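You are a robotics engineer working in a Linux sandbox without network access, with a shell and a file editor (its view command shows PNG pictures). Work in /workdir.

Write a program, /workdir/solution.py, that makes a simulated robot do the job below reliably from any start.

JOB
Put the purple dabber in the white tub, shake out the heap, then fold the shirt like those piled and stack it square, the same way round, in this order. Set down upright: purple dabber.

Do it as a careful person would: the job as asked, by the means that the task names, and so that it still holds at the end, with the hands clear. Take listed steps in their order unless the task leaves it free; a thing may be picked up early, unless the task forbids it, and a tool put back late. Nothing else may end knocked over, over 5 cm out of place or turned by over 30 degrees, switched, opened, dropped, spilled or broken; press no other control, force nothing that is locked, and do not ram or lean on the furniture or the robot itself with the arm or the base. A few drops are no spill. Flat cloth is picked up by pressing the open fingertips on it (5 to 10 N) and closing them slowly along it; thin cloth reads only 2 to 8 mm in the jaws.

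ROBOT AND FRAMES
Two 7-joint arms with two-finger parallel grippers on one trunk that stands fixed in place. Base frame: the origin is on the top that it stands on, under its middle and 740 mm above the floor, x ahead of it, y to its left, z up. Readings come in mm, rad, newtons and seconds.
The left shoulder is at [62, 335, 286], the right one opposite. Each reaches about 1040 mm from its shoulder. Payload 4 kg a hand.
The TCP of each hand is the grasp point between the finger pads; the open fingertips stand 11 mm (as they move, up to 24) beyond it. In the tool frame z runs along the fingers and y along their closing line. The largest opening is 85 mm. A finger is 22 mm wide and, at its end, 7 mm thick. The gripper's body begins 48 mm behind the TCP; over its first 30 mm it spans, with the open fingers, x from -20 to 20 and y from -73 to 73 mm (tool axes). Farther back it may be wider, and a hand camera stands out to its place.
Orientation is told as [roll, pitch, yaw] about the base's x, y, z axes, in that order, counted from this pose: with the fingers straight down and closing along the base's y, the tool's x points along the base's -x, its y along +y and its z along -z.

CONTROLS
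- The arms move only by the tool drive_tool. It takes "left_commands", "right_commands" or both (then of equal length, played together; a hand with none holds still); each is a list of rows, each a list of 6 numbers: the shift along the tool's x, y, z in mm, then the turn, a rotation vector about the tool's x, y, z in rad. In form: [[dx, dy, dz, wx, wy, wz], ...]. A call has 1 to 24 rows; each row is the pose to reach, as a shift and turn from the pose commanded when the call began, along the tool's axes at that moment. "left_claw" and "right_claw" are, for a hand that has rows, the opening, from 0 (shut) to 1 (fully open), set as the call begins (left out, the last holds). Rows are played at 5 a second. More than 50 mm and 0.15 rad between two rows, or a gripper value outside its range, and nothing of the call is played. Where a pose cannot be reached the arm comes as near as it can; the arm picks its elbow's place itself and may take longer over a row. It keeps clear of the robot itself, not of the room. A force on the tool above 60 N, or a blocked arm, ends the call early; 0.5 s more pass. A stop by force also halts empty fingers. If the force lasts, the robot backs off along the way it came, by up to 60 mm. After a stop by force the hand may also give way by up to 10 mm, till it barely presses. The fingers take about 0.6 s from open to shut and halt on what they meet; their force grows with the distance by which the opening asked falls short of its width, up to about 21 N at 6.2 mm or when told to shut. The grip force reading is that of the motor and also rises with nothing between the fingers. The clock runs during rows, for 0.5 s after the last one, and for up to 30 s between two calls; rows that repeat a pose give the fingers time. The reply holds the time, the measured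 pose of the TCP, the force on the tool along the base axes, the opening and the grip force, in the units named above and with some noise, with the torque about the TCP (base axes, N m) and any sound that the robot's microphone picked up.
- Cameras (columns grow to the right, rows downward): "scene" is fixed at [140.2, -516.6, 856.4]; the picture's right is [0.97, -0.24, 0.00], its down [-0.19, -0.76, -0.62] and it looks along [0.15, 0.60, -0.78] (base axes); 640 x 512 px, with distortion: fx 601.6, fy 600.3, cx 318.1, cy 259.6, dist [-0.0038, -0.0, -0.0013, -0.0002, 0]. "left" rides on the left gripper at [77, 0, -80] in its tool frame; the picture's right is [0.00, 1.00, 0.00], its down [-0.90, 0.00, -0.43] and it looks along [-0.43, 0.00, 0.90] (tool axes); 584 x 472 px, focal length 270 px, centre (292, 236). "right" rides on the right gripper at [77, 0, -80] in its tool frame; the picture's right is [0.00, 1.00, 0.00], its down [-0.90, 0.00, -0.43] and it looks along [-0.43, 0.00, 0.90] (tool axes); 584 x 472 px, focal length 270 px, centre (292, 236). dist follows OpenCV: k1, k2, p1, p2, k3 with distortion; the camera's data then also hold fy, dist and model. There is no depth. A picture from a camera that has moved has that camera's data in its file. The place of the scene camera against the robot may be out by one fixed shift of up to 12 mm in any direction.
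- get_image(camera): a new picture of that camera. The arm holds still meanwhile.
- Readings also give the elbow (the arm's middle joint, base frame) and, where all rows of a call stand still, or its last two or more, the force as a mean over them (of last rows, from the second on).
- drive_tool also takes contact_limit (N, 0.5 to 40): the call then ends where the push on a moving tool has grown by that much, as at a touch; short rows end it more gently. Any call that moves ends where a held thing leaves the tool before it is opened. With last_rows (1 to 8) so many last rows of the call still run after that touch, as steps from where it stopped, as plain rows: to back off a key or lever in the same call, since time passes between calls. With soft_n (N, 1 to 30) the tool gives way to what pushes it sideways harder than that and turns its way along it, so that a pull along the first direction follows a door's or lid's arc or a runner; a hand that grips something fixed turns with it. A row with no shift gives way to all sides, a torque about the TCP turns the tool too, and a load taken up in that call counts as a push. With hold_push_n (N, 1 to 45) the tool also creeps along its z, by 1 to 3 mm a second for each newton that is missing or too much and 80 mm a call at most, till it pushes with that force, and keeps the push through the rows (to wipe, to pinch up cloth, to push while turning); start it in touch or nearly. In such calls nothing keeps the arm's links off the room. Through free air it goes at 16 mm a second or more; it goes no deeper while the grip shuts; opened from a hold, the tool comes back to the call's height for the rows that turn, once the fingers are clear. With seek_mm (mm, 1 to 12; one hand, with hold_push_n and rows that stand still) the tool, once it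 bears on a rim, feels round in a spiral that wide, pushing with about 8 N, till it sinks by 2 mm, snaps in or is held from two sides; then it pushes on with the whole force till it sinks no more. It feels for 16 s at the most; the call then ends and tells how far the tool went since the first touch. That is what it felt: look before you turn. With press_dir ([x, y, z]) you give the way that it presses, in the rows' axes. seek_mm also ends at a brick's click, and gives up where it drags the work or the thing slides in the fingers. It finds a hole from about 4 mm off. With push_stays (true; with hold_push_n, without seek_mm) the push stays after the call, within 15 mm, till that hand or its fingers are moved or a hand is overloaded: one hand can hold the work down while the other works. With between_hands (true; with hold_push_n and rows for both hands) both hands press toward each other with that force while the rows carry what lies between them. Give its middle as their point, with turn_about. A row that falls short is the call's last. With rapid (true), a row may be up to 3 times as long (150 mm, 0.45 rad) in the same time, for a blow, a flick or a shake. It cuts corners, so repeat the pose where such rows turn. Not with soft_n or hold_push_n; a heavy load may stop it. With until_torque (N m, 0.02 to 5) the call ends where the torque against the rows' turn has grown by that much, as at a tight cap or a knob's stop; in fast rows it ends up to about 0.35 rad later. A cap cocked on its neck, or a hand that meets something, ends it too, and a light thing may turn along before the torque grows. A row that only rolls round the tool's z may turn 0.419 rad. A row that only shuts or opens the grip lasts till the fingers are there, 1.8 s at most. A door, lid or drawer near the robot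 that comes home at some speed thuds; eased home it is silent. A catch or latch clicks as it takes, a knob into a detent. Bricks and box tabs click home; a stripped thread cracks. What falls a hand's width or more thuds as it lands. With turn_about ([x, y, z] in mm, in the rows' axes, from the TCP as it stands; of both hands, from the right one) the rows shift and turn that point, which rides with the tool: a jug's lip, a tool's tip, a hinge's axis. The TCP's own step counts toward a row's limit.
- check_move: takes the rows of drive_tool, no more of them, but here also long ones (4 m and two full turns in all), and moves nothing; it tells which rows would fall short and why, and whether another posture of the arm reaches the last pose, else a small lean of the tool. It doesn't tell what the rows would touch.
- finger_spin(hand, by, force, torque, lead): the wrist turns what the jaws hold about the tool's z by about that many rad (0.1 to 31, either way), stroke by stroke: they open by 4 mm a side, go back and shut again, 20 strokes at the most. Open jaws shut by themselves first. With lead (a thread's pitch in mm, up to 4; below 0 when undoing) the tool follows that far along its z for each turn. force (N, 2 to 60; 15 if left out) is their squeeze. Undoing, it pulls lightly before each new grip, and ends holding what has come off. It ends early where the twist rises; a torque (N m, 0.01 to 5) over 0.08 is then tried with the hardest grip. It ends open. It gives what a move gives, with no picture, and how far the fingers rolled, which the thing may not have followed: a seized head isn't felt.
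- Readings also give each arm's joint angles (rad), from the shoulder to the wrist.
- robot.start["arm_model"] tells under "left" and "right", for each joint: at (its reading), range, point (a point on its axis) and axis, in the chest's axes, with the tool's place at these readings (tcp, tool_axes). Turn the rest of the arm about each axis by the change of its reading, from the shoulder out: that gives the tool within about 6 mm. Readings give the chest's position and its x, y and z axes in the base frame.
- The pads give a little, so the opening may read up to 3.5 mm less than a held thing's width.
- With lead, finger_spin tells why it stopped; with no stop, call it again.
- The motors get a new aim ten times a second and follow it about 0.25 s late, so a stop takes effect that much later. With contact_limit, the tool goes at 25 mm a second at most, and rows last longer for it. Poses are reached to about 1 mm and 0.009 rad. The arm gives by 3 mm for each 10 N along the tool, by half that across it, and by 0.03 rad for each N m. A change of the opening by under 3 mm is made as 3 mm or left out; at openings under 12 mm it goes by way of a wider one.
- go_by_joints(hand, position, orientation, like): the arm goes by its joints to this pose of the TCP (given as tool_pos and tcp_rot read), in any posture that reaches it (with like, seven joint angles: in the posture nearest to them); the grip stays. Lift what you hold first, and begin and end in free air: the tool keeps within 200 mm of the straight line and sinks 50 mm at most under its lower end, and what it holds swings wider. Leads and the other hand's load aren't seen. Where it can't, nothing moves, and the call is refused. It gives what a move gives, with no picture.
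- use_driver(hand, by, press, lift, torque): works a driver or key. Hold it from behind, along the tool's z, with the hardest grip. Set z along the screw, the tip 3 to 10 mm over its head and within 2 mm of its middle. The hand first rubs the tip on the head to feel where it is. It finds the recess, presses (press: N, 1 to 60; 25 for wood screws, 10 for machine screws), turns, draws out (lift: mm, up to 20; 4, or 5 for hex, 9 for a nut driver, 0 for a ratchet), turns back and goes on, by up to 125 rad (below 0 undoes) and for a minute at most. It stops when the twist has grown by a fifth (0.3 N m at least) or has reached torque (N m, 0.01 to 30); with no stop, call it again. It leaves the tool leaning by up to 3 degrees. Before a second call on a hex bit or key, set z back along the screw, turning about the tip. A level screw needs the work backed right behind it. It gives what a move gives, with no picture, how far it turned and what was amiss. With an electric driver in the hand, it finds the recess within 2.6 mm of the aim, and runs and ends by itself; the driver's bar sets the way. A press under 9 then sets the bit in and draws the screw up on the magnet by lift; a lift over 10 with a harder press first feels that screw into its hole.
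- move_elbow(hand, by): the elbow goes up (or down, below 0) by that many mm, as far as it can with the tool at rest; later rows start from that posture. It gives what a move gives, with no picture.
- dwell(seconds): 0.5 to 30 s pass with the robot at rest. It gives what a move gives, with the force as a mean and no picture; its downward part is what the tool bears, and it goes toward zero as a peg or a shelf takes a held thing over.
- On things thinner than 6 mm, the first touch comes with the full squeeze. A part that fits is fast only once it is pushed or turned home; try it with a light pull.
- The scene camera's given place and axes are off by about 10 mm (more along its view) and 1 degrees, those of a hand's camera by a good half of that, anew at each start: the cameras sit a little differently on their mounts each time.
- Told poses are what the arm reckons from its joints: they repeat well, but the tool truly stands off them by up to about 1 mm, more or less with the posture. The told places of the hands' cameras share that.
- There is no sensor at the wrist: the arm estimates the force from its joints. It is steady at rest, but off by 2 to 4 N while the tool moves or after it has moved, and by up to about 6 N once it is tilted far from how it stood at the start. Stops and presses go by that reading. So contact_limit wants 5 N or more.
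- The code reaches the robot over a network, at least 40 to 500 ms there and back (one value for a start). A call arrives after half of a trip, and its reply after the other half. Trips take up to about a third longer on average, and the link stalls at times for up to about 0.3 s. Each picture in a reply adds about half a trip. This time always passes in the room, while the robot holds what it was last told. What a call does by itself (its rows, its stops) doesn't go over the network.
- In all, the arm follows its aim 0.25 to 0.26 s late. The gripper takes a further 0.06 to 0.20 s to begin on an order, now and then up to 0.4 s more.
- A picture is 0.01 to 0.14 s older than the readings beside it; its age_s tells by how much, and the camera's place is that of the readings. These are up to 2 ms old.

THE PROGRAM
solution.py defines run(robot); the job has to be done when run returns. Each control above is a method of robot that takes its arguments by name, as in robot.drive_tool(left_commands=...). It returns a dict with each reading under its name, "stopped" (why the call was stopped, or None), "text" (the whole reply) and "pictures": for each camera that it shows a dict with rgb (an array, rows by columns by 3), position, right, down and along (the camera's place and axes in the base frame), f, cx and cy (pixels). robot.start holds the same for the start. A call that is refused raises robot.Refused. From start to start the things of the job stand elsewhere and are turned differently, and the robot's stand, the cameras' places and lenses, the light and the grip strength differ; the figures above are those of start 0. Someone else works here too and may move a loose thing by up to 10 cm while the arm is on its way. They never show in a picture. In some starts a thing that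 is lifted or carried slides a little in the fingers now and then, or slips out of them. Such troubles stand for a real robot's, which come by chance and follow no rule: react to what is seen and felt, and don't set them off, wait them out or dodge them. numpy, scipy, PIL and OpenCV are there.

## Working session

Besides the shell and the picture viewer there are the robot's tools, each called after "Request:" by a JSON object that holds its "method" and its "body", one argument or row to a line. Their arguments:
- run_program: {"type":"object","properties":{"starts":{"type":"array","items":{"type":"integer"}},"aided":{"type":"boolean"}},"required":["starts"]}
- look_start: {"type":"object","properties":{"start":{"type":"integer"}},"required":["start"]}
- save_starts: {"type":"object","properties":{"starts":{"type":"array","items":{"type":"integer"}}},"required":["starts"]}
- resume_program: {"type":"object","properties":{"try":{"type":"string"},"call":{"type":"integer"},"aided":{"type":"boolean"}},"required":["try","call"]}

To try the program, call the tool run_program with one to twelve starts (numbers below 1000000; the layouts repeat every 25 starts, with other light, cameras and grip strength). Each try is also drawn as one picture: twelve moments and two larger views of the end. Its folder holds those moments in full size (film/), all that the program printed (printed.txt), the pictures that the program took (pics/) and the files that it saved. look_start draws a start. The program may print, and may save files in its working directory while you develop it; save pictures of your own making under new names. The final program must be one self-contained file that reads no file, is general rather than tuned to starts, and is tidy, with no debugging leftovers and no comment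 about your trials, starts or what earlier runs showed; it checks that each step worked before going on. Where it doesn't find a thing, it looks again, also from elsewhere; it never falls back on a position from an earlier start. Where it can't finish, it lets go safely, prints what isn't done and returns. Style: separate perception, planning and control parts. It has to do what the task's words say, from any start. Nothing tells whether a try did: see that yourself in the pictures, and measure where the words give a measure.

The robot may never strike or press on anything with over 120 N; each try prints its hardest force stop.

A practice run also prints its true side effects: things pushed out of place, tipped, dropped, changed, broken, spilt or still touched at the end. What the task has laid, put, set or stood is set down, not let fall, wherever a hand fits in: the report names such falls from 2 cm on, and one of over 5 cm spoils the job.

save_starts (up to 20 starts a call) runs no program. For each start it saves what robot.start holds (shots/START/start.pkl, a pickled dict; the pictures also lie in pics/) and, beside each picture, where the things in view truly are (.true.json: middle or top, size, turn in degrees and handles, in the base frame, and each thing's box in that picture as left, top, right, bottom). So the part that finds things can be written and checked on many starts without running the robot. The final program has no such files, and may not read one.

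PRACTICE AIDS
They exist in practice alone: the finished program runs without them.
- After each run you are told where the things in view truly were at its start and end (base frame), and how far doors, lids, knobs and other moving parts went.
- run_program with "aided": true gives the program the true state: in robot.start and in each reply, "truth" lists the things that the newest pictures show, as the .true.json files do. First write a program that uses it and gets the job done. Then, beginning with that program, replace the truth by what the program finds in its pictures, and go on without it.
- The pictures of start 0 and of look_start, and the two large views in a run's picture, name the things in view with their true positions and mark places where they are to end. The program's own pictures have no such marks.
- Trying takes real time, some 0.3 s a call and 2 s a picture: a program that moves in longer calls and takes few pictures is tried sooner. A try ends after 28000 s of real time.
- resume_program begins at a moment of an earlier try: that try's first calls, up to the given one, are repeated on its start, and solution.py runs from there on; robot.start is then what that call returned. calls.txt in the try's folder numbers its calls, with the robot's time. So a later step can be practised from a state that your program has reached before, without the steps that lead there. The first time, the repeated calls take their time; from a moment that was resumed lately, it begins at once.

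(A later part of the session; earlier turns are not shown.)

View /workdir/viz/t.png

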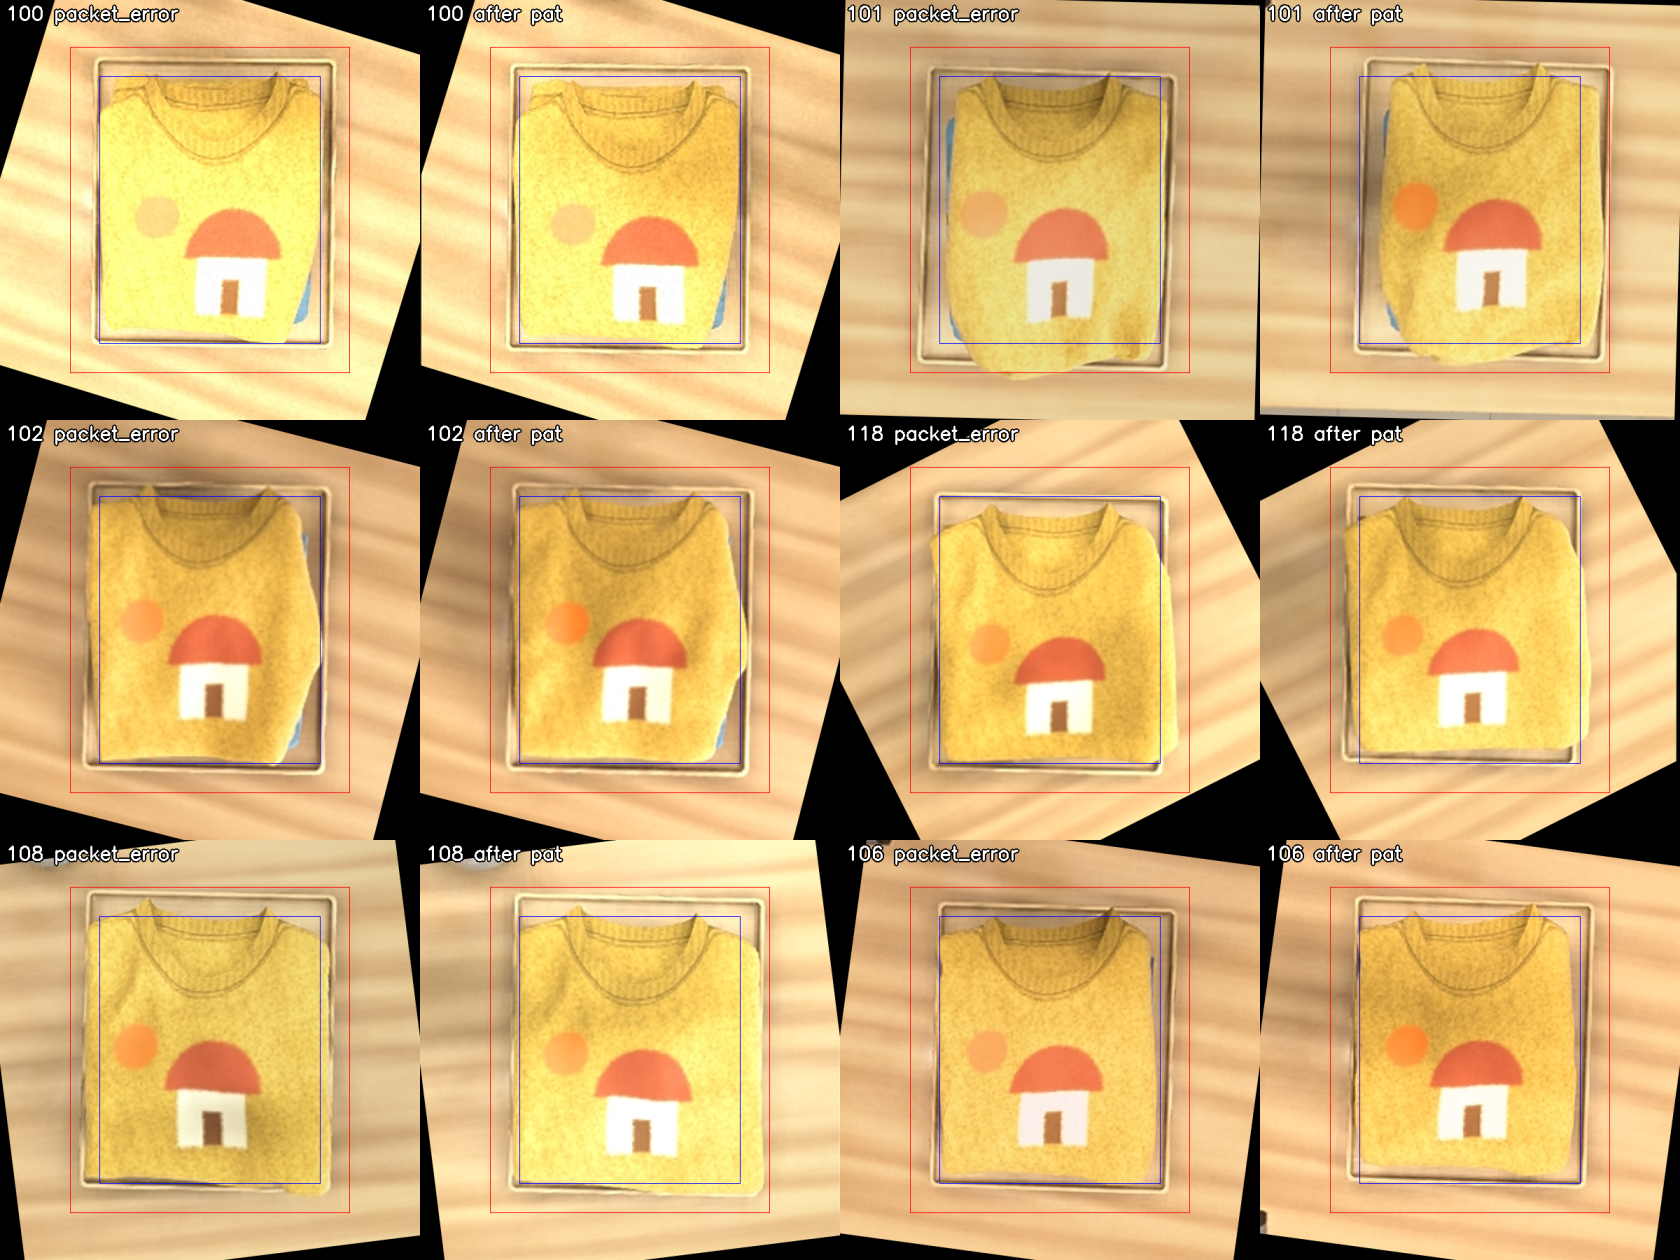

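```bash
cd /workdir; ls; ls src dev; wc -l src/*.py; cat dev/build.sh; cat dev/xb.sh
```

```text
dev
pics
runs
shots
solution.py
src
src_v2
src_v3
start0
viz
dev:
build.sh
c1.py
c2.py
c3.py
c4.py
c5.py
cam.py
crop.py
cs.py
cs2.py
cs3.py
d1.py
d2.py
d3.py
d4.py
d5.py
d6.py
d7.py
dry.py
ds.py
e1.py
e10.py
e11.py
e12.py
e13.py
e14.py
e15.py
e16.py
e17.py
e2.py
e3.py
e4.py
e5.py
e6.py
e7.py
e8.py
e9.py
endv.py
fake.py
fin.py
h1.py
hm.py
k1.py
k2.py
k3.py
k4.py
last.py
lay.py
lg.sh
lib0.py
lib1.py
log.py
m1.py
m2.py
montage.py
ov.py
p1.py
p2.py
p3.py
pat.py
pk.py
r1.py
r2.py
r3.py
rc.py
room.py
row.py
show.py
sim.py
simall.sh
sl.py
sm.sh
st.py
st2.py
st3.py
st4.py
st5.py
sv.py
t1.py
t2.py
t3.py
ten.py
top.py
tr.py
x1.py
x2.py
x3.py
x4.py
x5.py
xb.sh
xhead.py

src:
a_head.py
b_see.py
c_plan.py
d_act.py
e_job.py
  201 src/a_head.py
  355 src/b_see.py
  511 src/c_plan.py
  173 src/d_act.py
  259 src/e_job.py
 1499 total
#!/bin/bash
# build.sh job_file [nolog]
cd /workdir; cat src/a_head.py src/b_see.py src/c_plan.py src/d_act.py $1 > solution.py; [ "$2" = nolog ] || cat dev/log.py >> solution.py
cd /workdir; sed '/^def run(robot)/,$d' src/e_job.py > /tmp/job.py; cat dev/xhead.py $1 >> /tmp/job.py; dev/build.sh /tmp/job.py; python3 -c "import ast;ast.parse(open('solution.py').read())"; date
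```

```bash
cd /workdir; cat src/a_head.py src/b_see.py
```

```text
"""Put the purple dabber in the tub, shake out the shirt, fold it and stack it on the pile.

The file has four parts: geometry, perception, planning and control.
Lengths are in mm, angles in degrees, and places in the base frame.
"""
import itertools
from contextlib import suppress
from dataclasses import dataclass

import cv2
import numpy as np
from scipy import linalg, ndimage, spatial, stats
from scipy.spatial.transform import Rotation

HANDS = ("left", "right")


class Unfinished(Exception):
    """A step of the job cannot be done."""


# ----------------------------------------------------------------------------
# Geometry
# ----------------------------------------------------------------------------

SHOULDER = {"left": np.array([60.0, 330.0, 286.0]), "right": np.array([60.0, -330.0, 286.0])}
UPPER_ARM, FOREARM, WRIST_TO_TCP = 420.8, 314.4, 309.5
WRIST_REACH = (268.0, 712.0)
WRIST_BEND, WRIST_ROLL = 108.0, 155.0
REAR_LIMIT = -130.0
FULL_OPENING, FINGER_WIDTH = 85.0, 22.0
CAMERA_IN_TOOL, CAMERA_PLAY = np.array([79.0, 0.0, -79.0]), np.array([4.0, 4.0, 8.0])
CAMERA_AXES = np.array([[0.0, 1.0, 0.0], [-0.9018, 0.0, -0.4321], [-0.4321, 0.0, 0.9018]])
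TOOL_AT_ZERO = np.diag([-1.0, 1.0, -1.0])
# Spheres (centre, radius) that cover a hand, in the tool frame, and the camera mast.
HAND_SPHERES = np.array([
    [0, 0, 5, 22], [0, 30, -50, 32], [0, -30, -50, 32], [0, 0, -100, 44], [0, 0, -150, 46], [0, 0, -205, 48],
    [0, 0, -260, 52], [0, 0, -310, 56], [80, 0, -85, 26], [58, 0, -165, 36], [-48, 0, -140, 24]], float)
MAST_SPHERES = np.array([[0, 0, 25, 52], [25, 0, 75, 32], [0, 0, 150, 30], [-25, 0, 250, 30], [-55, 0, 350, 30]], float)


def vec(*values):
    return np.array(values, float)


def unit(angle):
    return vec(np.cos(np.radians(angle)), np.sin(np.radians(angle)))


def bearing(v):
    v = np.asarray(v, float)
    return np.degrees(np.arctan2(v[..., 1], v[..., 0]))


def wrap(angle):
    return (angle + 180.0) % 360.0 - 180.0


def length(v):
    return np.linalg.norm(v, axis=-1)


def at_height(xy, z):
    xy = np.asarray(xy, float)[..., :2]
    return np.concatenate([xy, np.broadcast_to(z, xy.shape[:-1])[..., None]], -1)


def finger_reach(opening):
    """How far the fingertips stand beyond the TCP."""
    return np.sqrt(57.0 ** 2 - (0.4265 * opening) ** 2) - 33.0


@dataclass
class Frame:
    """A place and a heading on the table; local coordinates are (along, to the left)."""
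    origin: np.ndarray
    heading: float

    @property
    def axes(self):
        return np.array([unit(self.heading), unit(self.heading + 90)])

    def world(self, local):
        return self.origin + np.asarray(local, float) @ self.axes

    def local(self, xy):
        return (np.asarray(xy, float)[..., :2] - self.origin) @ self.axes.T


@dataclass
class Block:
    """A box that stands on the table; cut tells that it was seen only in part."""
    frame: Frame
    size: tuple
    top: float
    cut: bool = False

    @property
    def place(self):
        return self.frame.origin

    def distance(self, xy):
        """The distance from its outline, below zero inside."""
        out = np.abs(self.frame.local(xy)) - np.array(self.size) / 2
        return length(np.maximum(out, 0)) + np.minimum(out.max(-1), 0)


def pose(point, z, heading, lean=(0.0, 0.0)):
    """A hand pose [x, y, z, heading, lean x, lean y].

    x, y, z is the point between the ends of the shut fingers. The heading is the side
    that the camera is on; the jaws close across it. The lean is the way that the body
    of the hand is tipped from upright, and by how much. Rows of poses may be blended.
    """
    return vec(point[0], point[1], z, heading, lean[0], lean[1])


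def tool_frames(poses):
    """TCP places and tool axes of an array of poses."""
    flat = np.reshape(poses, (-1, 6))
    tip = Rotation.from_rotvec(np.radians(np.c_[-flat[:, 5], flat[:, 4], np.zeros(len(flat))]))
    turn = Rotation.from_rotvec(np.radians(flat[:, 3:4]) * vec(0, 0, 1))
    axes = (tip * turn).as_matrix() * vec(1, -1, -1)
    tcp = flat[:, :3] - axes[:, :, 2] * finger_reach(0.0)
    shape = np.shape(poses)[:-1]
    return tcp.reshape(*shape, 3), axes.reshape(*shape, 3, 3)


def pose_of(hand, tcp, axes):
    """The inverse of tool_frames, with the heading counted on from the arm's own direction."""
    up = -axes[:, 2]
    lean = unit(bearing(up)) * np.degrees(np.arccos(np.clip(up[2], -1, 1)))
    upright = Rotation.from_rotvec(np.radians([lean[1], -lean[0], 0])).apply(axes[:, 0])
    point = tcp + axes[:, 2] * finger_reach(0.0)
    arm = bearing(tcp + up * WRIST_TO_TCP - SHOULDER[hand])
    return pose(point, point[2], arm + wrap(bearing(upright) - arm), lean)


class Posture:
    """The elbow-up posture of one arm at each of an array of poses."""

    def __init__(self, hand, poses):
        self.hand = hand
        self.tcp, self.axes = tool_frames(poses)
        self.wrist = self.tcp - self.axes[..., 2] * WRIST_TO_TCP
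        reach = self.wrist - SHOULDER[hand]
        self.span, self.swing = length(reach), bearing(reach)
        span = np.clip(self.span, 120, UPPER_ARM + FOREARM - 0.01)
        self.pitch = np.arctan2(length(reach[..., :2]), reach[..., 2]) - np.arccos(
            (UPPER_ARM ** 2 + span ** 2 - FOREARM ** 2) / (2 * UPPER_ARM * span))
        self.fold = np.arccos((span ** 2 - UPPER_ARM ** 2 - FOREARM ** 2) / (2 * UPPER_ARM * FOREARM))
        out = reach[..., :2] / length(reach[..., :2])[..., None]
        self.elbow = SHOULDER[hand] + UPPER_ARM * at_height(out * np.sin(self.pitch)[..., None], np.cos(self.pitch))
        forearm = (self.wrist - self.elbow) / length(self.wrist - self.elbow)[..., None]
        self.bend = np.degrees(np.arccos(np.clip((forearm * self.axes[..., 2]).sum(-1), -1, 1)))
        self.roll = np.asarray(poses)[..., 3] - self.swing

    def rearmost_elbow(self, sag=70.0):
        """The least x that the elbow can come to when the arm lets it sink a little."""
        line = (self.wrist - SHOULDER[self.hand]) / self.span[..., None]
        middle = SHOULDER[self.hand] + line * ((self.elbow - SHOULDER[self.hand]) * line).sum(-1, keepdims=True)
        up = self.elbow - middle
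        aside = np.cross(line, up)
        limit = np.arccos(1 - sag / np.maximum(up[..., 2], sag / 2))
        angle = np.clip(np.arctan2(-aside[..., 0], -up[..., 0]), -limit, limit)
        return middle[..., 0] + up[..., 0] * np.cos(angle) + aside[..., 0] * np.sin(angle)

    def spheres(self):
        """Centres and radii of spheres that cover the arm from the upper arm on; they grow toward the elbow, which strays."""
        shoulder, parts = SHOULDER[self.hand], np.linspace(0.15, 0.85, 5)[:, None]
        hand = self.tcp[..., None, :] + np.einsum("...ij,kj->...ki", self.axes, HAND_SPHERES[:, :3])
        fore = self.wrist[..., None, :] + parts * (self.elbow - self.wrist)[..., None, :]
        upper = self.elbow[..., None, :] + np.linspace(0, 0.85, 7)[:, None] * (shoulder - self.elbow)[..., None, :]
        return np.concatenate([hand, fore, upper], -2), np.r_[HAND_SPHERES[:, 3], np.linspace(52, 75, 5), np.linspace(80, 54, 7)]

    def joints(self):
        """The seven joint angles (rad) of a single pose."""
        swing = np.radians(self.swing)
        forearm = Rotation.from_euler("ZY", [swing, self.pitch + self.fold]).as_matrix()
        j5, j6, j7 = Rotation.from_matrix(forearm.T @ self.axes * vec(-1, -1, 1)).as_euler("ZYZ")
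        side = 1 if self.hand == "left" else -1
        return [float(j) for j in (-side * swing, self.pitch, 0, self.fold, side * j5, j6, side * j7)]


def sphere_gap(a, b):
    (centres_a, radii_a), (centres_b, radii_b) = a, b
    squares = ((centres_a ** 2).sum(-1)[..., :, None] + (centres_b ** 2).sum(-1)[..., None, :]
               - 2 * centres_a @ np.swapaxes(centres_b, -1, -2))
    return (np.sqrt(np.maximum(squares, 0)) - radii_a[:, None] - radii_b).min((-1, -2))


def column(hand):
    """Spheres that cover the fixed part of an arm."""
    return at_height(np.tile(SHOULDER[hand], (6, 1)), np.linspace(30, 290, 6)), np.full(6, 52.0)


def body_gap(hand, centres, radii):
    """The room between the spheres of one arm and the camera mast, or between its hand and its own column."""
    count = len(HAND_SPHERES)
    return np.minimum(sphere_gap((centres, radii), (MAST_SPHERES[:, :3], MAST_SPHERES[:, 3])),
                      sphere_gap((centres[..., :count, :], radii[:count]), column(hand)))


# ----------------------------------------------------------------------------
# Perception
# ----------------------------------------------------------------------------

DABBER_WIDTH, DABBER_HEIGHT = 34.0, 50.0
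DABBER_PROFILE = ((11, 17), (19, 17), (24, 7.5), (35, 7.5), (39, 11.5), (49, 11.5))
TUB_SIDE, TUB_HEIGHT, TUB_FLOOR = 115.0, 40.0, 4.0
PILE_HEIGHT, PILE_ROUNDING, TRAY_BORDER = 46.0, 12.0, 28.0
HEAP_HEIGHT, HEM_WIDTH, SHIRT_LENGTH = 115.0, 312.0, 430.0
CLEAR_ROWS = 280


def disc(radius):
    return cv2.getStructuringElement(cv2.MORPH_ELLIPSE, (2 * radius + 1, 2 * radius + 1))


def closed(mask, radius):
    return cv2.morphologyEx(mask.astype(np.uint8), cv2.MORPH_CLOSE, disc(radius)) > 0


def opened(mask, radius):
    return cv2.morphologyEx(mask.astype(np.uint8), cv2.MORPH_OPEN, disc(radius)) > 0


def largest(mask):
    """The largest patch of a mask, with its holes filled."""
    labels, count = ndimage.label(mask)
    return ndimage.binary_fill_holes(labels == 1 + np.argmax(np.bincount(labels.ravel())[1:])) if count else mask


def pixels_of(mask):
    return np.argwhere(mask)[:, ::-1].astype(float)


def border_of(mask):
    contours, _ = cv2.findContours(mask.astype(np.uint8), cv2.RETR_EXTERNAL, cv2.CHAIN_APPROX_NONE)
    return max(contours, key=len)[:, 0].astype(float)


def camera_shift(pictures):
    """How far a hand camera sits off its told place, along its own axes, from the edges of the open pads."""
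    red = np.mean([picture["rgb"][..., 0] for picture in pictures], 0, np.float32)
    light = np.log(cv2.GaussianBlur(red, (0, 0), 0.7) + 20)
    focus, middle = pictures[0]["f"], vec(pictures[0]["cx"], pictures[0]["cy"]) - 0.5
    x, y, z = FINGER_WIDTH / 2, FULL_OPENING / 2, finger_reach(FULL_OPENING) - 1
    edges = [((x, y + 1, z), (x, y + 6, z), (0, 0, 1)), ((x - 2, y, z), (2 - x, y, z), (0, -1, 0)),
             ((-x, y, z - 3), (-x, y, z - 30), (0, -1, 0))]
    shift = np.zeros(3)
    for step, count, gap in ((1.5, 15, 1.4), (0.3, 9, 0.8)):
        beside = np.array([np.vstack([np.linspace(a, b, 10) + side * vec(*out) for a, b, out in edges]) for side in (gap, -gap)])
        beside = (np.concatenate([beside, beside * vec(1, -1, 1)], 1) - CAMERA_IN_TOOL) @ CAMERA_AXES.T
        shifts = shift + step * (np.indices([2 * count + 1] * 3).reshape(3, -1).T - count)
        seen = beside - shifts[:, None, None]
        pixels = middle + focus * seen[..., :2] / seen[..., 2:]
        values = ndimage.map_coordinates(light, [pixels[..., 1], pixels[..., 0]], order=1)
        contrast = np.clip(values[:, 0] - values[:, 1], -0.1, 0.6).mean(1)
        shift = shifts[np.argmax(contrast - 0.006 * length(shifts / CAMERA_PLAY) ** 2)]
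    return shift if contrast.max() > 0.25 else np.zeros(3)


class View:
    """A picture of a hand camera, with its colours sorted out."""

    def __init__(self, picture, shift, robot_parts):
        self.rgb = np.ascontiguousarray(picture["rgb"], np.uint8)
        self.axes = np.array([picture[name] for name in ("right", "down", "along")], float)
        self.place = np.array(picture["position"], float) + shift @ self.axes
        self.focus, self.middle = picture["f"], vec(picture["cx"], picture["cy"]) - 0.5
        self.clear = self.clear_of(robot_parts)
        red, green, blue = cv2.GaussianBlur(self.rgb.astype(np.float32), (0, 0), 0.8).transpose(2, 0, 1)
        # The lack of blue sets the yellow shirt off from the wood, and the wood from what is white or grey.
        tan = (green - blue) / np.minimum(1, (green + 5) / 180)
        warm = (red > green) & (green > blue + 28) & (green > 120) & (green < 245) & (red - green < 1.1 * (green - blue))
        tans = tan[warm] if warm.any() else vec(55)
        wood = np.percentile(tans[tans < np.percentile(tans, 25) + 30], 90)
        self.yellow = (tan > wood + 17) & (red - green < 0.75 * (green - blue)) & (green > 40) & (red > green - 8)
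        self.red = (red - green > 55) & (red - green > 1.15 * (green - blue)) & (red > blue + 50)
        self.purple = (blue > green + 22) & (red > green + 8)
        self.blue = (blue > red + 22) & (green > red + 12)
        self.wood = (tan > wood - 26) & (red >= green - 8)
        self.white = (tan < wood - 26) & (green > 90) & ~self.blue
        self.tan = np.where(self.blue, 0.85, np.clip(tan / wood, 0, 0.85))
        self.glare = green > 246

    def clear_of(self, robot_parts):
        """The pixels in which no part of the robot stands."""
        clear = np.ones(self.rgb.shape[:2], np.uint8)
        clear[CLEAR_ROWS:] = 0
        for centres, radii in robot_parts:
            for centre, radius in zip(centres, radii):
                depth = (centre - self.place) @ self.axes[2]
                if depth > radius:
                    cv2.circle(clear, [int(v) for v in self.project(centre)], int(self.focus * radius / depth), 0, -1)
        return clear > 0

    def project(self, points):
        seen = (points - self.place) @ self.axes.T
        return self.middle + self.focus * seen[..., :2] / np.maximum(seen[..., 2:], 1)

    def on_plane(self, pixels, z):
        """The places at a given height that these pixels show."""
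        rays = at_height((pixels - self.middle) / self.focus, 1.0) @ self.axes
        return self.place[:2] + rays[..., :2] * (z - self.place[2]) / np.minimum(rays[..., 2:], -0.05)

    def sample(self, mask, places, z):
        """What a mask holds at a grid of places at a given height."""
        pixels = self.project(at_height(places, z)).astype(np.float32)
        return cv2.remap(mask.astype(np.float32), pixels[..., 0], pixels[..., 1], cv2.INTER_LINEAR)

    def near(self, block, margin, z):
        """The pixels that show the surroundings of a block."""
        places = self.on_plane(np.indices(self.clear.shape).transpose(1, 2, 0)[..., ::-1], z)
        return block.distance(places) < margin

    def cuts(self, mask):
        """Whether a patch runs out of the picture or down to the fingers."""
        return bool(mask[:2].any() or mask[CLEAR_ROWS - 2:].any() or mask[:, :2].any() or mask[:, -2:].any())


def grid(x_range, y_range, step):
    return np.stack(np.meshgrid(np.arange(*x_range, step), np.arange(*y_range, step), indexing="ij"), -1).astype(float)


def find_table(views):
    """The table top, as far as the views show it; it ends where the colour of the wood falls off."""
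    places = grid((100, 900), (-1200, 1201), 4)
    seen = sum(view.sample(view.clear, places, 0) for view in views)
    tan = sum(view.sample(view.tan * view.clear, places, 0) for view in views) / np.maximum(seen, 0.01)
    tan[seen < 0.9] = np.nan

    def end(lines, stations):
        shown = np.isfinite(lines).sum(1) > 25
        profile, stations = np.nanpercentile(lines[shown], 65, axis=1), stations[shown]
        fall = profile[:-4] - profile[4:]
        return stations[np.argmax(ndimage.uniform_filter1d(fall, 3)) + 2] if fall.max() > 0.14 else stations[-1]

    x, y = places[:, 0, 0], places[0, :, 1]
    front = end(tan[x > 350][:, abs(y) < 380], x[x > 350])
    across = tan[x < front - 10].T
    left, right = end(across[y > 300], y[y > 300]), end(across[y < -300][::-1], y[y < -300][::-1])
    return Block(Frame(vec(0, (left + right) / 2), 0), (2 * front, left - right), 0)


def find_tub(view, around=None):
    """The white square with wood round it, as a block, or None."""
    step = 4 if around is None else 2
    area = ((100, 700), (-1100, 1100)) if around is None else [(v - 200, v + 200) for v in around]
    places = grid(*area, step)
    white = view.sample((view.white | view.red) & view.clear, places, TUB_HEIGHT)
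    wood = view.sample(view.wood & ~view.red & view.clear, places, TUB_HEIGHT)
    offsets = grid(*[(-96, 97)] * 2, step)
    best = (0.42, None)
    for heading in range(0, 90, 2 * step):
        out = Block(Frame(vec(0, 0), heading), (TUB_SIDE - 20, TUB_SIDE - 20), 0).distance(offsets) - 10
        inside, rim, ring = (np.float32(part / part.sum()) for part in (out < 0, abs(out + 5) < 5, abs(out - 6) < 6))
        score = (cv2.filter2D(white - 2 * wood, -1, (inside + rim) / 2) + cv2.filter2D(wood - white, -1, ring)) / 2
        at = np.unravel_index(score.argmax(), score.shape)
        if score[at] > best[0]:
            shown = view.sample(view.clear, places[at] + offsets, TUB_HEIGHT)[out < 0].mean()
            best = (score[at], Block(Frame(places[at], heading), (TUB_SIDE, TUB_SIDE), TUB_HEIGHT, shown < 0.9))
    return best[1]


def shows_tub(view, tub):
    """Whether the tub is where it was, as far as this view shows that place."""
    places = tub.frame.world(grid(*[(-48, 49)] * 2, 4))
    seen = view.clear & ~view.purple & ~view.red
    return view.sample(view.wood & seen, places, TUB_HEIGHT).sum() < 0.12 * view.sample(seen, places, TUB_HEIGHT).sum()


def find_in_tub(view, tub):
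    """The orange dabber that is in the tub already, as a block, or None."""
    patch = largest(opened(view.red & view.near(tub, 0, 30), 1))
    if patch.sum() < 25:
        return None
    return Block(Frame(view.on_plane(pixels_of(patch).mean(0), 33), 0), (DABBER_WIDTH,) * 2, TUB_FLOOR + DABBER_HEIGHT)


@dataclass
class Dabber:
    """Where the purple dabber's middle is, and for one that lies, the direction from its foot to its knob."""
    place: np.ndarray
    lying: float = None
    cut: bool = False

    def silhouette(self, view):
        """The pixels that its purple part would fill."""
        axis = vec(0, 0, 1) if self.lying is None else at_height(unit(self.lying), 0.0)
        middle = at_height(self.place, DABBER_HEIGHT / 2 if self.lying is None else DABBER_WIDTH / 2)
        circle = unit(np.arange(0, 360, 20)).T @ linalg.null_space(axis[None]).T
        rings = [view.project(middle + axis * (z - DABBER_HEIGHT / 2) + radius * circle) for z, radius in DABBER_PROFILE]
        mask = np.zeros(view.clear.shape, np.uint8)
        for pair in zip(rings, rings[1:]):
            cv2.fillConvexPoly(mask, cv2.convexHull(np.int32(16 * np.vstack(pair))), 1, shift=4)
        return mask > 0


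def find_dabber(view):
    """The purple dabber, standing or lying as fits its patch best, or None."""
    patch = largest(opened(view.purple, 1))
    if patch.sum() < 25:
        return None
    seen = view.on_plane(pixels_of(patch).mean(0), DABBER_HEIGHT / 2)
    options = []
    for lying in (None, *range(0, 360, 10)):
        shape = Dabber(seen, lying).silhouette(view)
        if shape.any():
            dabber = Dabber(2 * seen - view.on_plane(pixels_of(shape).mean(0), DABBER_HEIGHT / 2), lying)
            shape = dabber.silhouette(view)
            options.append(((shape & patch).sum() / (shape | patch).sum() + 0.04 * (lying is None), dabber))
    return max(options, key=lambda option: option[0])[1] if options else None


def find_pile(view):
    """The top shirt of the pile, as a block that heads from its collar to its fold, or None."""
    patch = largest(opened(view.blue & view.clear, 1))
    if patch.sum() < 400:
        return None
    middle, size, heading = cv2.minAreaRect(view.on_plane(border_of(patch), PILE_HEIGHT - 4).astype(np.float32))
    frame = Frame(vec(*middle), heading + 90 * (size[1] > size[0]))
    # The print lies nearer to the fold than to the collar.
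    printed = pixels_of(patch & ~view.blue)
    if len(printed) and frame.local(view.on_plane(printed.mean(0), PILE_HEIGHT))[0] < 0:
        frame.heading += 180
    frame.heading = wrap(frame.heading)
    return Block(frame, (max(size) + PILE_ROUNDING, min(size) + PILE_ROUNDING), PILE_HEIGHT, view.cuts(patch))


@dataclass
class Corner:
    place: np.ndarray
    outward: float
    angle: float


class Outline:
    """The edge of the shirt as seen from above: points 2 mm apart, anticlockwise."""

    def __init__(self, view, patch, z):
        points = ndimage.gaussian_filter1d(view.on_plane(border_of(patch), z), 1.0, axis=0, mode="wrap")
        self.area = cv2.contourArea(points.astype(np.float32), oriented=True)
        points = points[::1 if self.area > 0 else -1]
        points = np.vstack([points, points[:1]])
        run = np.r_[0, np.cumsum(length(np.diff(points, axis=0)))]
        self.points = np.stack([np.interp(np.arange(0, run[-1], 2.0), run, v) for v in points.T], -1)
        self.area, self.cut = abs(self.area), view.cuts(patch)
        self.place = (self.points.min(0) + self.points.max(0)) / 2
        roof = largest(opened(view.red & patch, 1))
        seen = roof.sum() * ((view.place[2] - z) / view.focus) ** 2
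        self.roof = view.on_plane(pixels_of(roof).mean(0), z) if seen > 400 else None

    def corners(self, reach, bluntest):
        """The corners that point outward, judged over a given length of the edge to both sides."""
        count = int(reach / 2)
        before, after = self.points - np.roll(self.points, count, 0), np.roll(self.points, -count, 0) - self.points
        turn = wrap(bearing(after) - bearing(before))
        peaks = (turn == ndimage.maximum_filter1d(turn, 2 * count + 1, mode="wrap")) & (turn > 180 - bluntest)
        return [Corner(self.points[k], bearing(before[k]) + turn[k] / 2 - 90, 180 - turn[k])
                for k in np.flatnonzero(peaks)]

    def sides(self, frame, stations):
        """The right and the left edge, across a frame, at given distances along it."""
        along, across = frame.local(self.points).T
        near = np.abs(along - np.clip(stations, along.min(), along.max())[:, None]) < 2.5
        return np.where(near, across, np.inf).min(1), np.where(near, across, -np.inf).max(1)

    def ends(self, frame, offsets):
        """The near and the far end, along a frame, at given distances to its left."""
        return self.sides(Frame(frame.origin, frame.heading - 90), -np.asarray(offsets, float))

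    def block(self, top):
        middle, size, heading = cv2.minAreaRect(self.points.astype(np.float32))
        return Block(Frame(vec(*middle), heading), size, top)


def find_shirt(view, z):
    """The outline of the yellow shirt, taken to be at a given height, or None."""
    rough = largest(closed(opened(view.yellow, 1), 3))
    if rough.sum() < 500:
        return None
    # Colour models made from this picture settle the edge where sun or shade hides the yellow.
    away, within = ndimage.distance_transform_edt(~rough), ndimage.distance_transform_edt(rough)
    labels = np.select([within > 3, rough | (view.glare & (away < 12)), away < 25],
                       [cv2.GC_FGD, cv2.GC_PR_FGD, cv2.GC_PR_BGD], cv2.GC_BGD).astype(np.uint8)
    window = ndimage.find_objects((away < 45).astype(int))[0]
    cv2.setRNGSeed(0)
    labels[window] = cv2.grabCut(view.rgb[window].copy(), labels[window].copy(), None, np.zeros((1, 65)),
                                 np.zeros((1, 65)), 3, cv2.GC_INIT_WITH_MASK)[0]
    return Outline(view, largest(opened(labels % 2 == 1, 1)), z)


def find_hem(outline, heading=None):
    """The frame and the width of the edge that looks most like the hem, or None.

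    The heading, if there is one, is the likely direction from the hem into the shirt.
    """
    edge = spatial.cKDTree(outline.points)
    best = (14.0, None)
    for a, b in itertools.permutations(outline.corners(36, 140), 2):
        width, frame = length(b.place - a.place), Frame((a.place + b.place) / 2, bearing(b.place - a.place) + 90)
        shape = np.vstack([np.linspace((0, -width / 2), (0, width / 2), 12),
                           *[np.linspace((20, side), (160, side), 8) for side in (-HEM_WIDTH / 2, HEM_WIDTH / 2)]])
        beyond = -frame.local(outline.points)[:, 0].min()
        misfit = edge.query(frame.world(shape))[0].mean() + abs(width - HEM_WIDTH + 10) / 8 + max(0, beyond - 20) / 3
        misfit += 5 * (heading is not None and abs(wrap(frame.heading - heading)) > 45)
        if misfit < best[0]:
            best = (misfit, (frame, width))
    log('hem', best, 'roof', outline.roof, 'area', outline.area)
    return best[1]


def along_the_sides(outline, frame):
    """The frame of a flat shirt: in the middle of its hem, heading along its sides."""
    for _ in range(2):
        stations = np.arange(40, 230, 10.0)
        slope, start = stats.theilslopes(np.mean(outline.sides(frame, stations), 0), stations)[:2]
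        frame = Frame(frame.world((0, start)), frame.heading + np.degrees(np.arctan(slope)))
        frame.origin = frame.world((np.median(outline.ends(frame, np.arange(-70, 71, 10))[0]), 0))
    return frame


def across_the_fold(outline, frame):
    """The frame of a shirt that is folded in half: on the fold, heading square from it through body and collar."""
    for _ in range(2):
        offsets = np.arange(-120, 121, 10.0)
        slope, start = stats.theilslopes(outline.ends(frame, offsets)[0], offsets)[:2]
        frame = Frame(frame.world((start, 0)), frame.heading - np.degrees(np.arctan(slope)))
        collar = collar_tips(outline, frame) - vec(15, 20)
        frame.origin = frame.world((0, np.mean(outline.sides(frame, np.r_[20, 35, 50, collar]))))
    return frame


def collar_tips(outline, frame):
    """How far along a frame the shirt reaches."""
    return np.mean([outline.ends(frame, side * np.arange(15, 76, 5))[1].max() for side in (-1, 1)])


def lies_flat(outline, frame):
    """Whether the shirt has its full length and, at the waist, its full width."""
    right, left = outline.sides(frame, np.arange(60, 201, 20.0))
    return collar_tips(outline, frame) > SHIRT_LENGTH - 22 and np.abs(left - right - HEM_WIDTH).mean() < 20


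def packet_error(outline, pile):
    """By how much the folded shirt misses what is allowed: in place, in size, or by sticking out. At most zero if neat."""
    half = np.array(pile.size) / 2
    ends = np.array(outline.ends(pile.frame, np.linspace(-0.8, 0.8, 15) * half[1]))
    sides = np.array(outline.sides(pile.frame, np.linspace(-0.8, 0.8, 15) * half[0]))
    edges = np.array([np.percentile(edge * sign, 75) for pair in (ends, sides) for edge, sign in zip(pair, (-1, 1))])
    edges = edges.reshape(2, 2)
    points = pile.frame.local(outline.points)
    sticking_out = np.c_[-points.min(0), points.max(0)] - edges
    return max(np.abs(edges - half[:, None]).max() - 20, np.abs(edges.sum(1) - pile.size).max() - 22, sticking_out.max() - 15)
```

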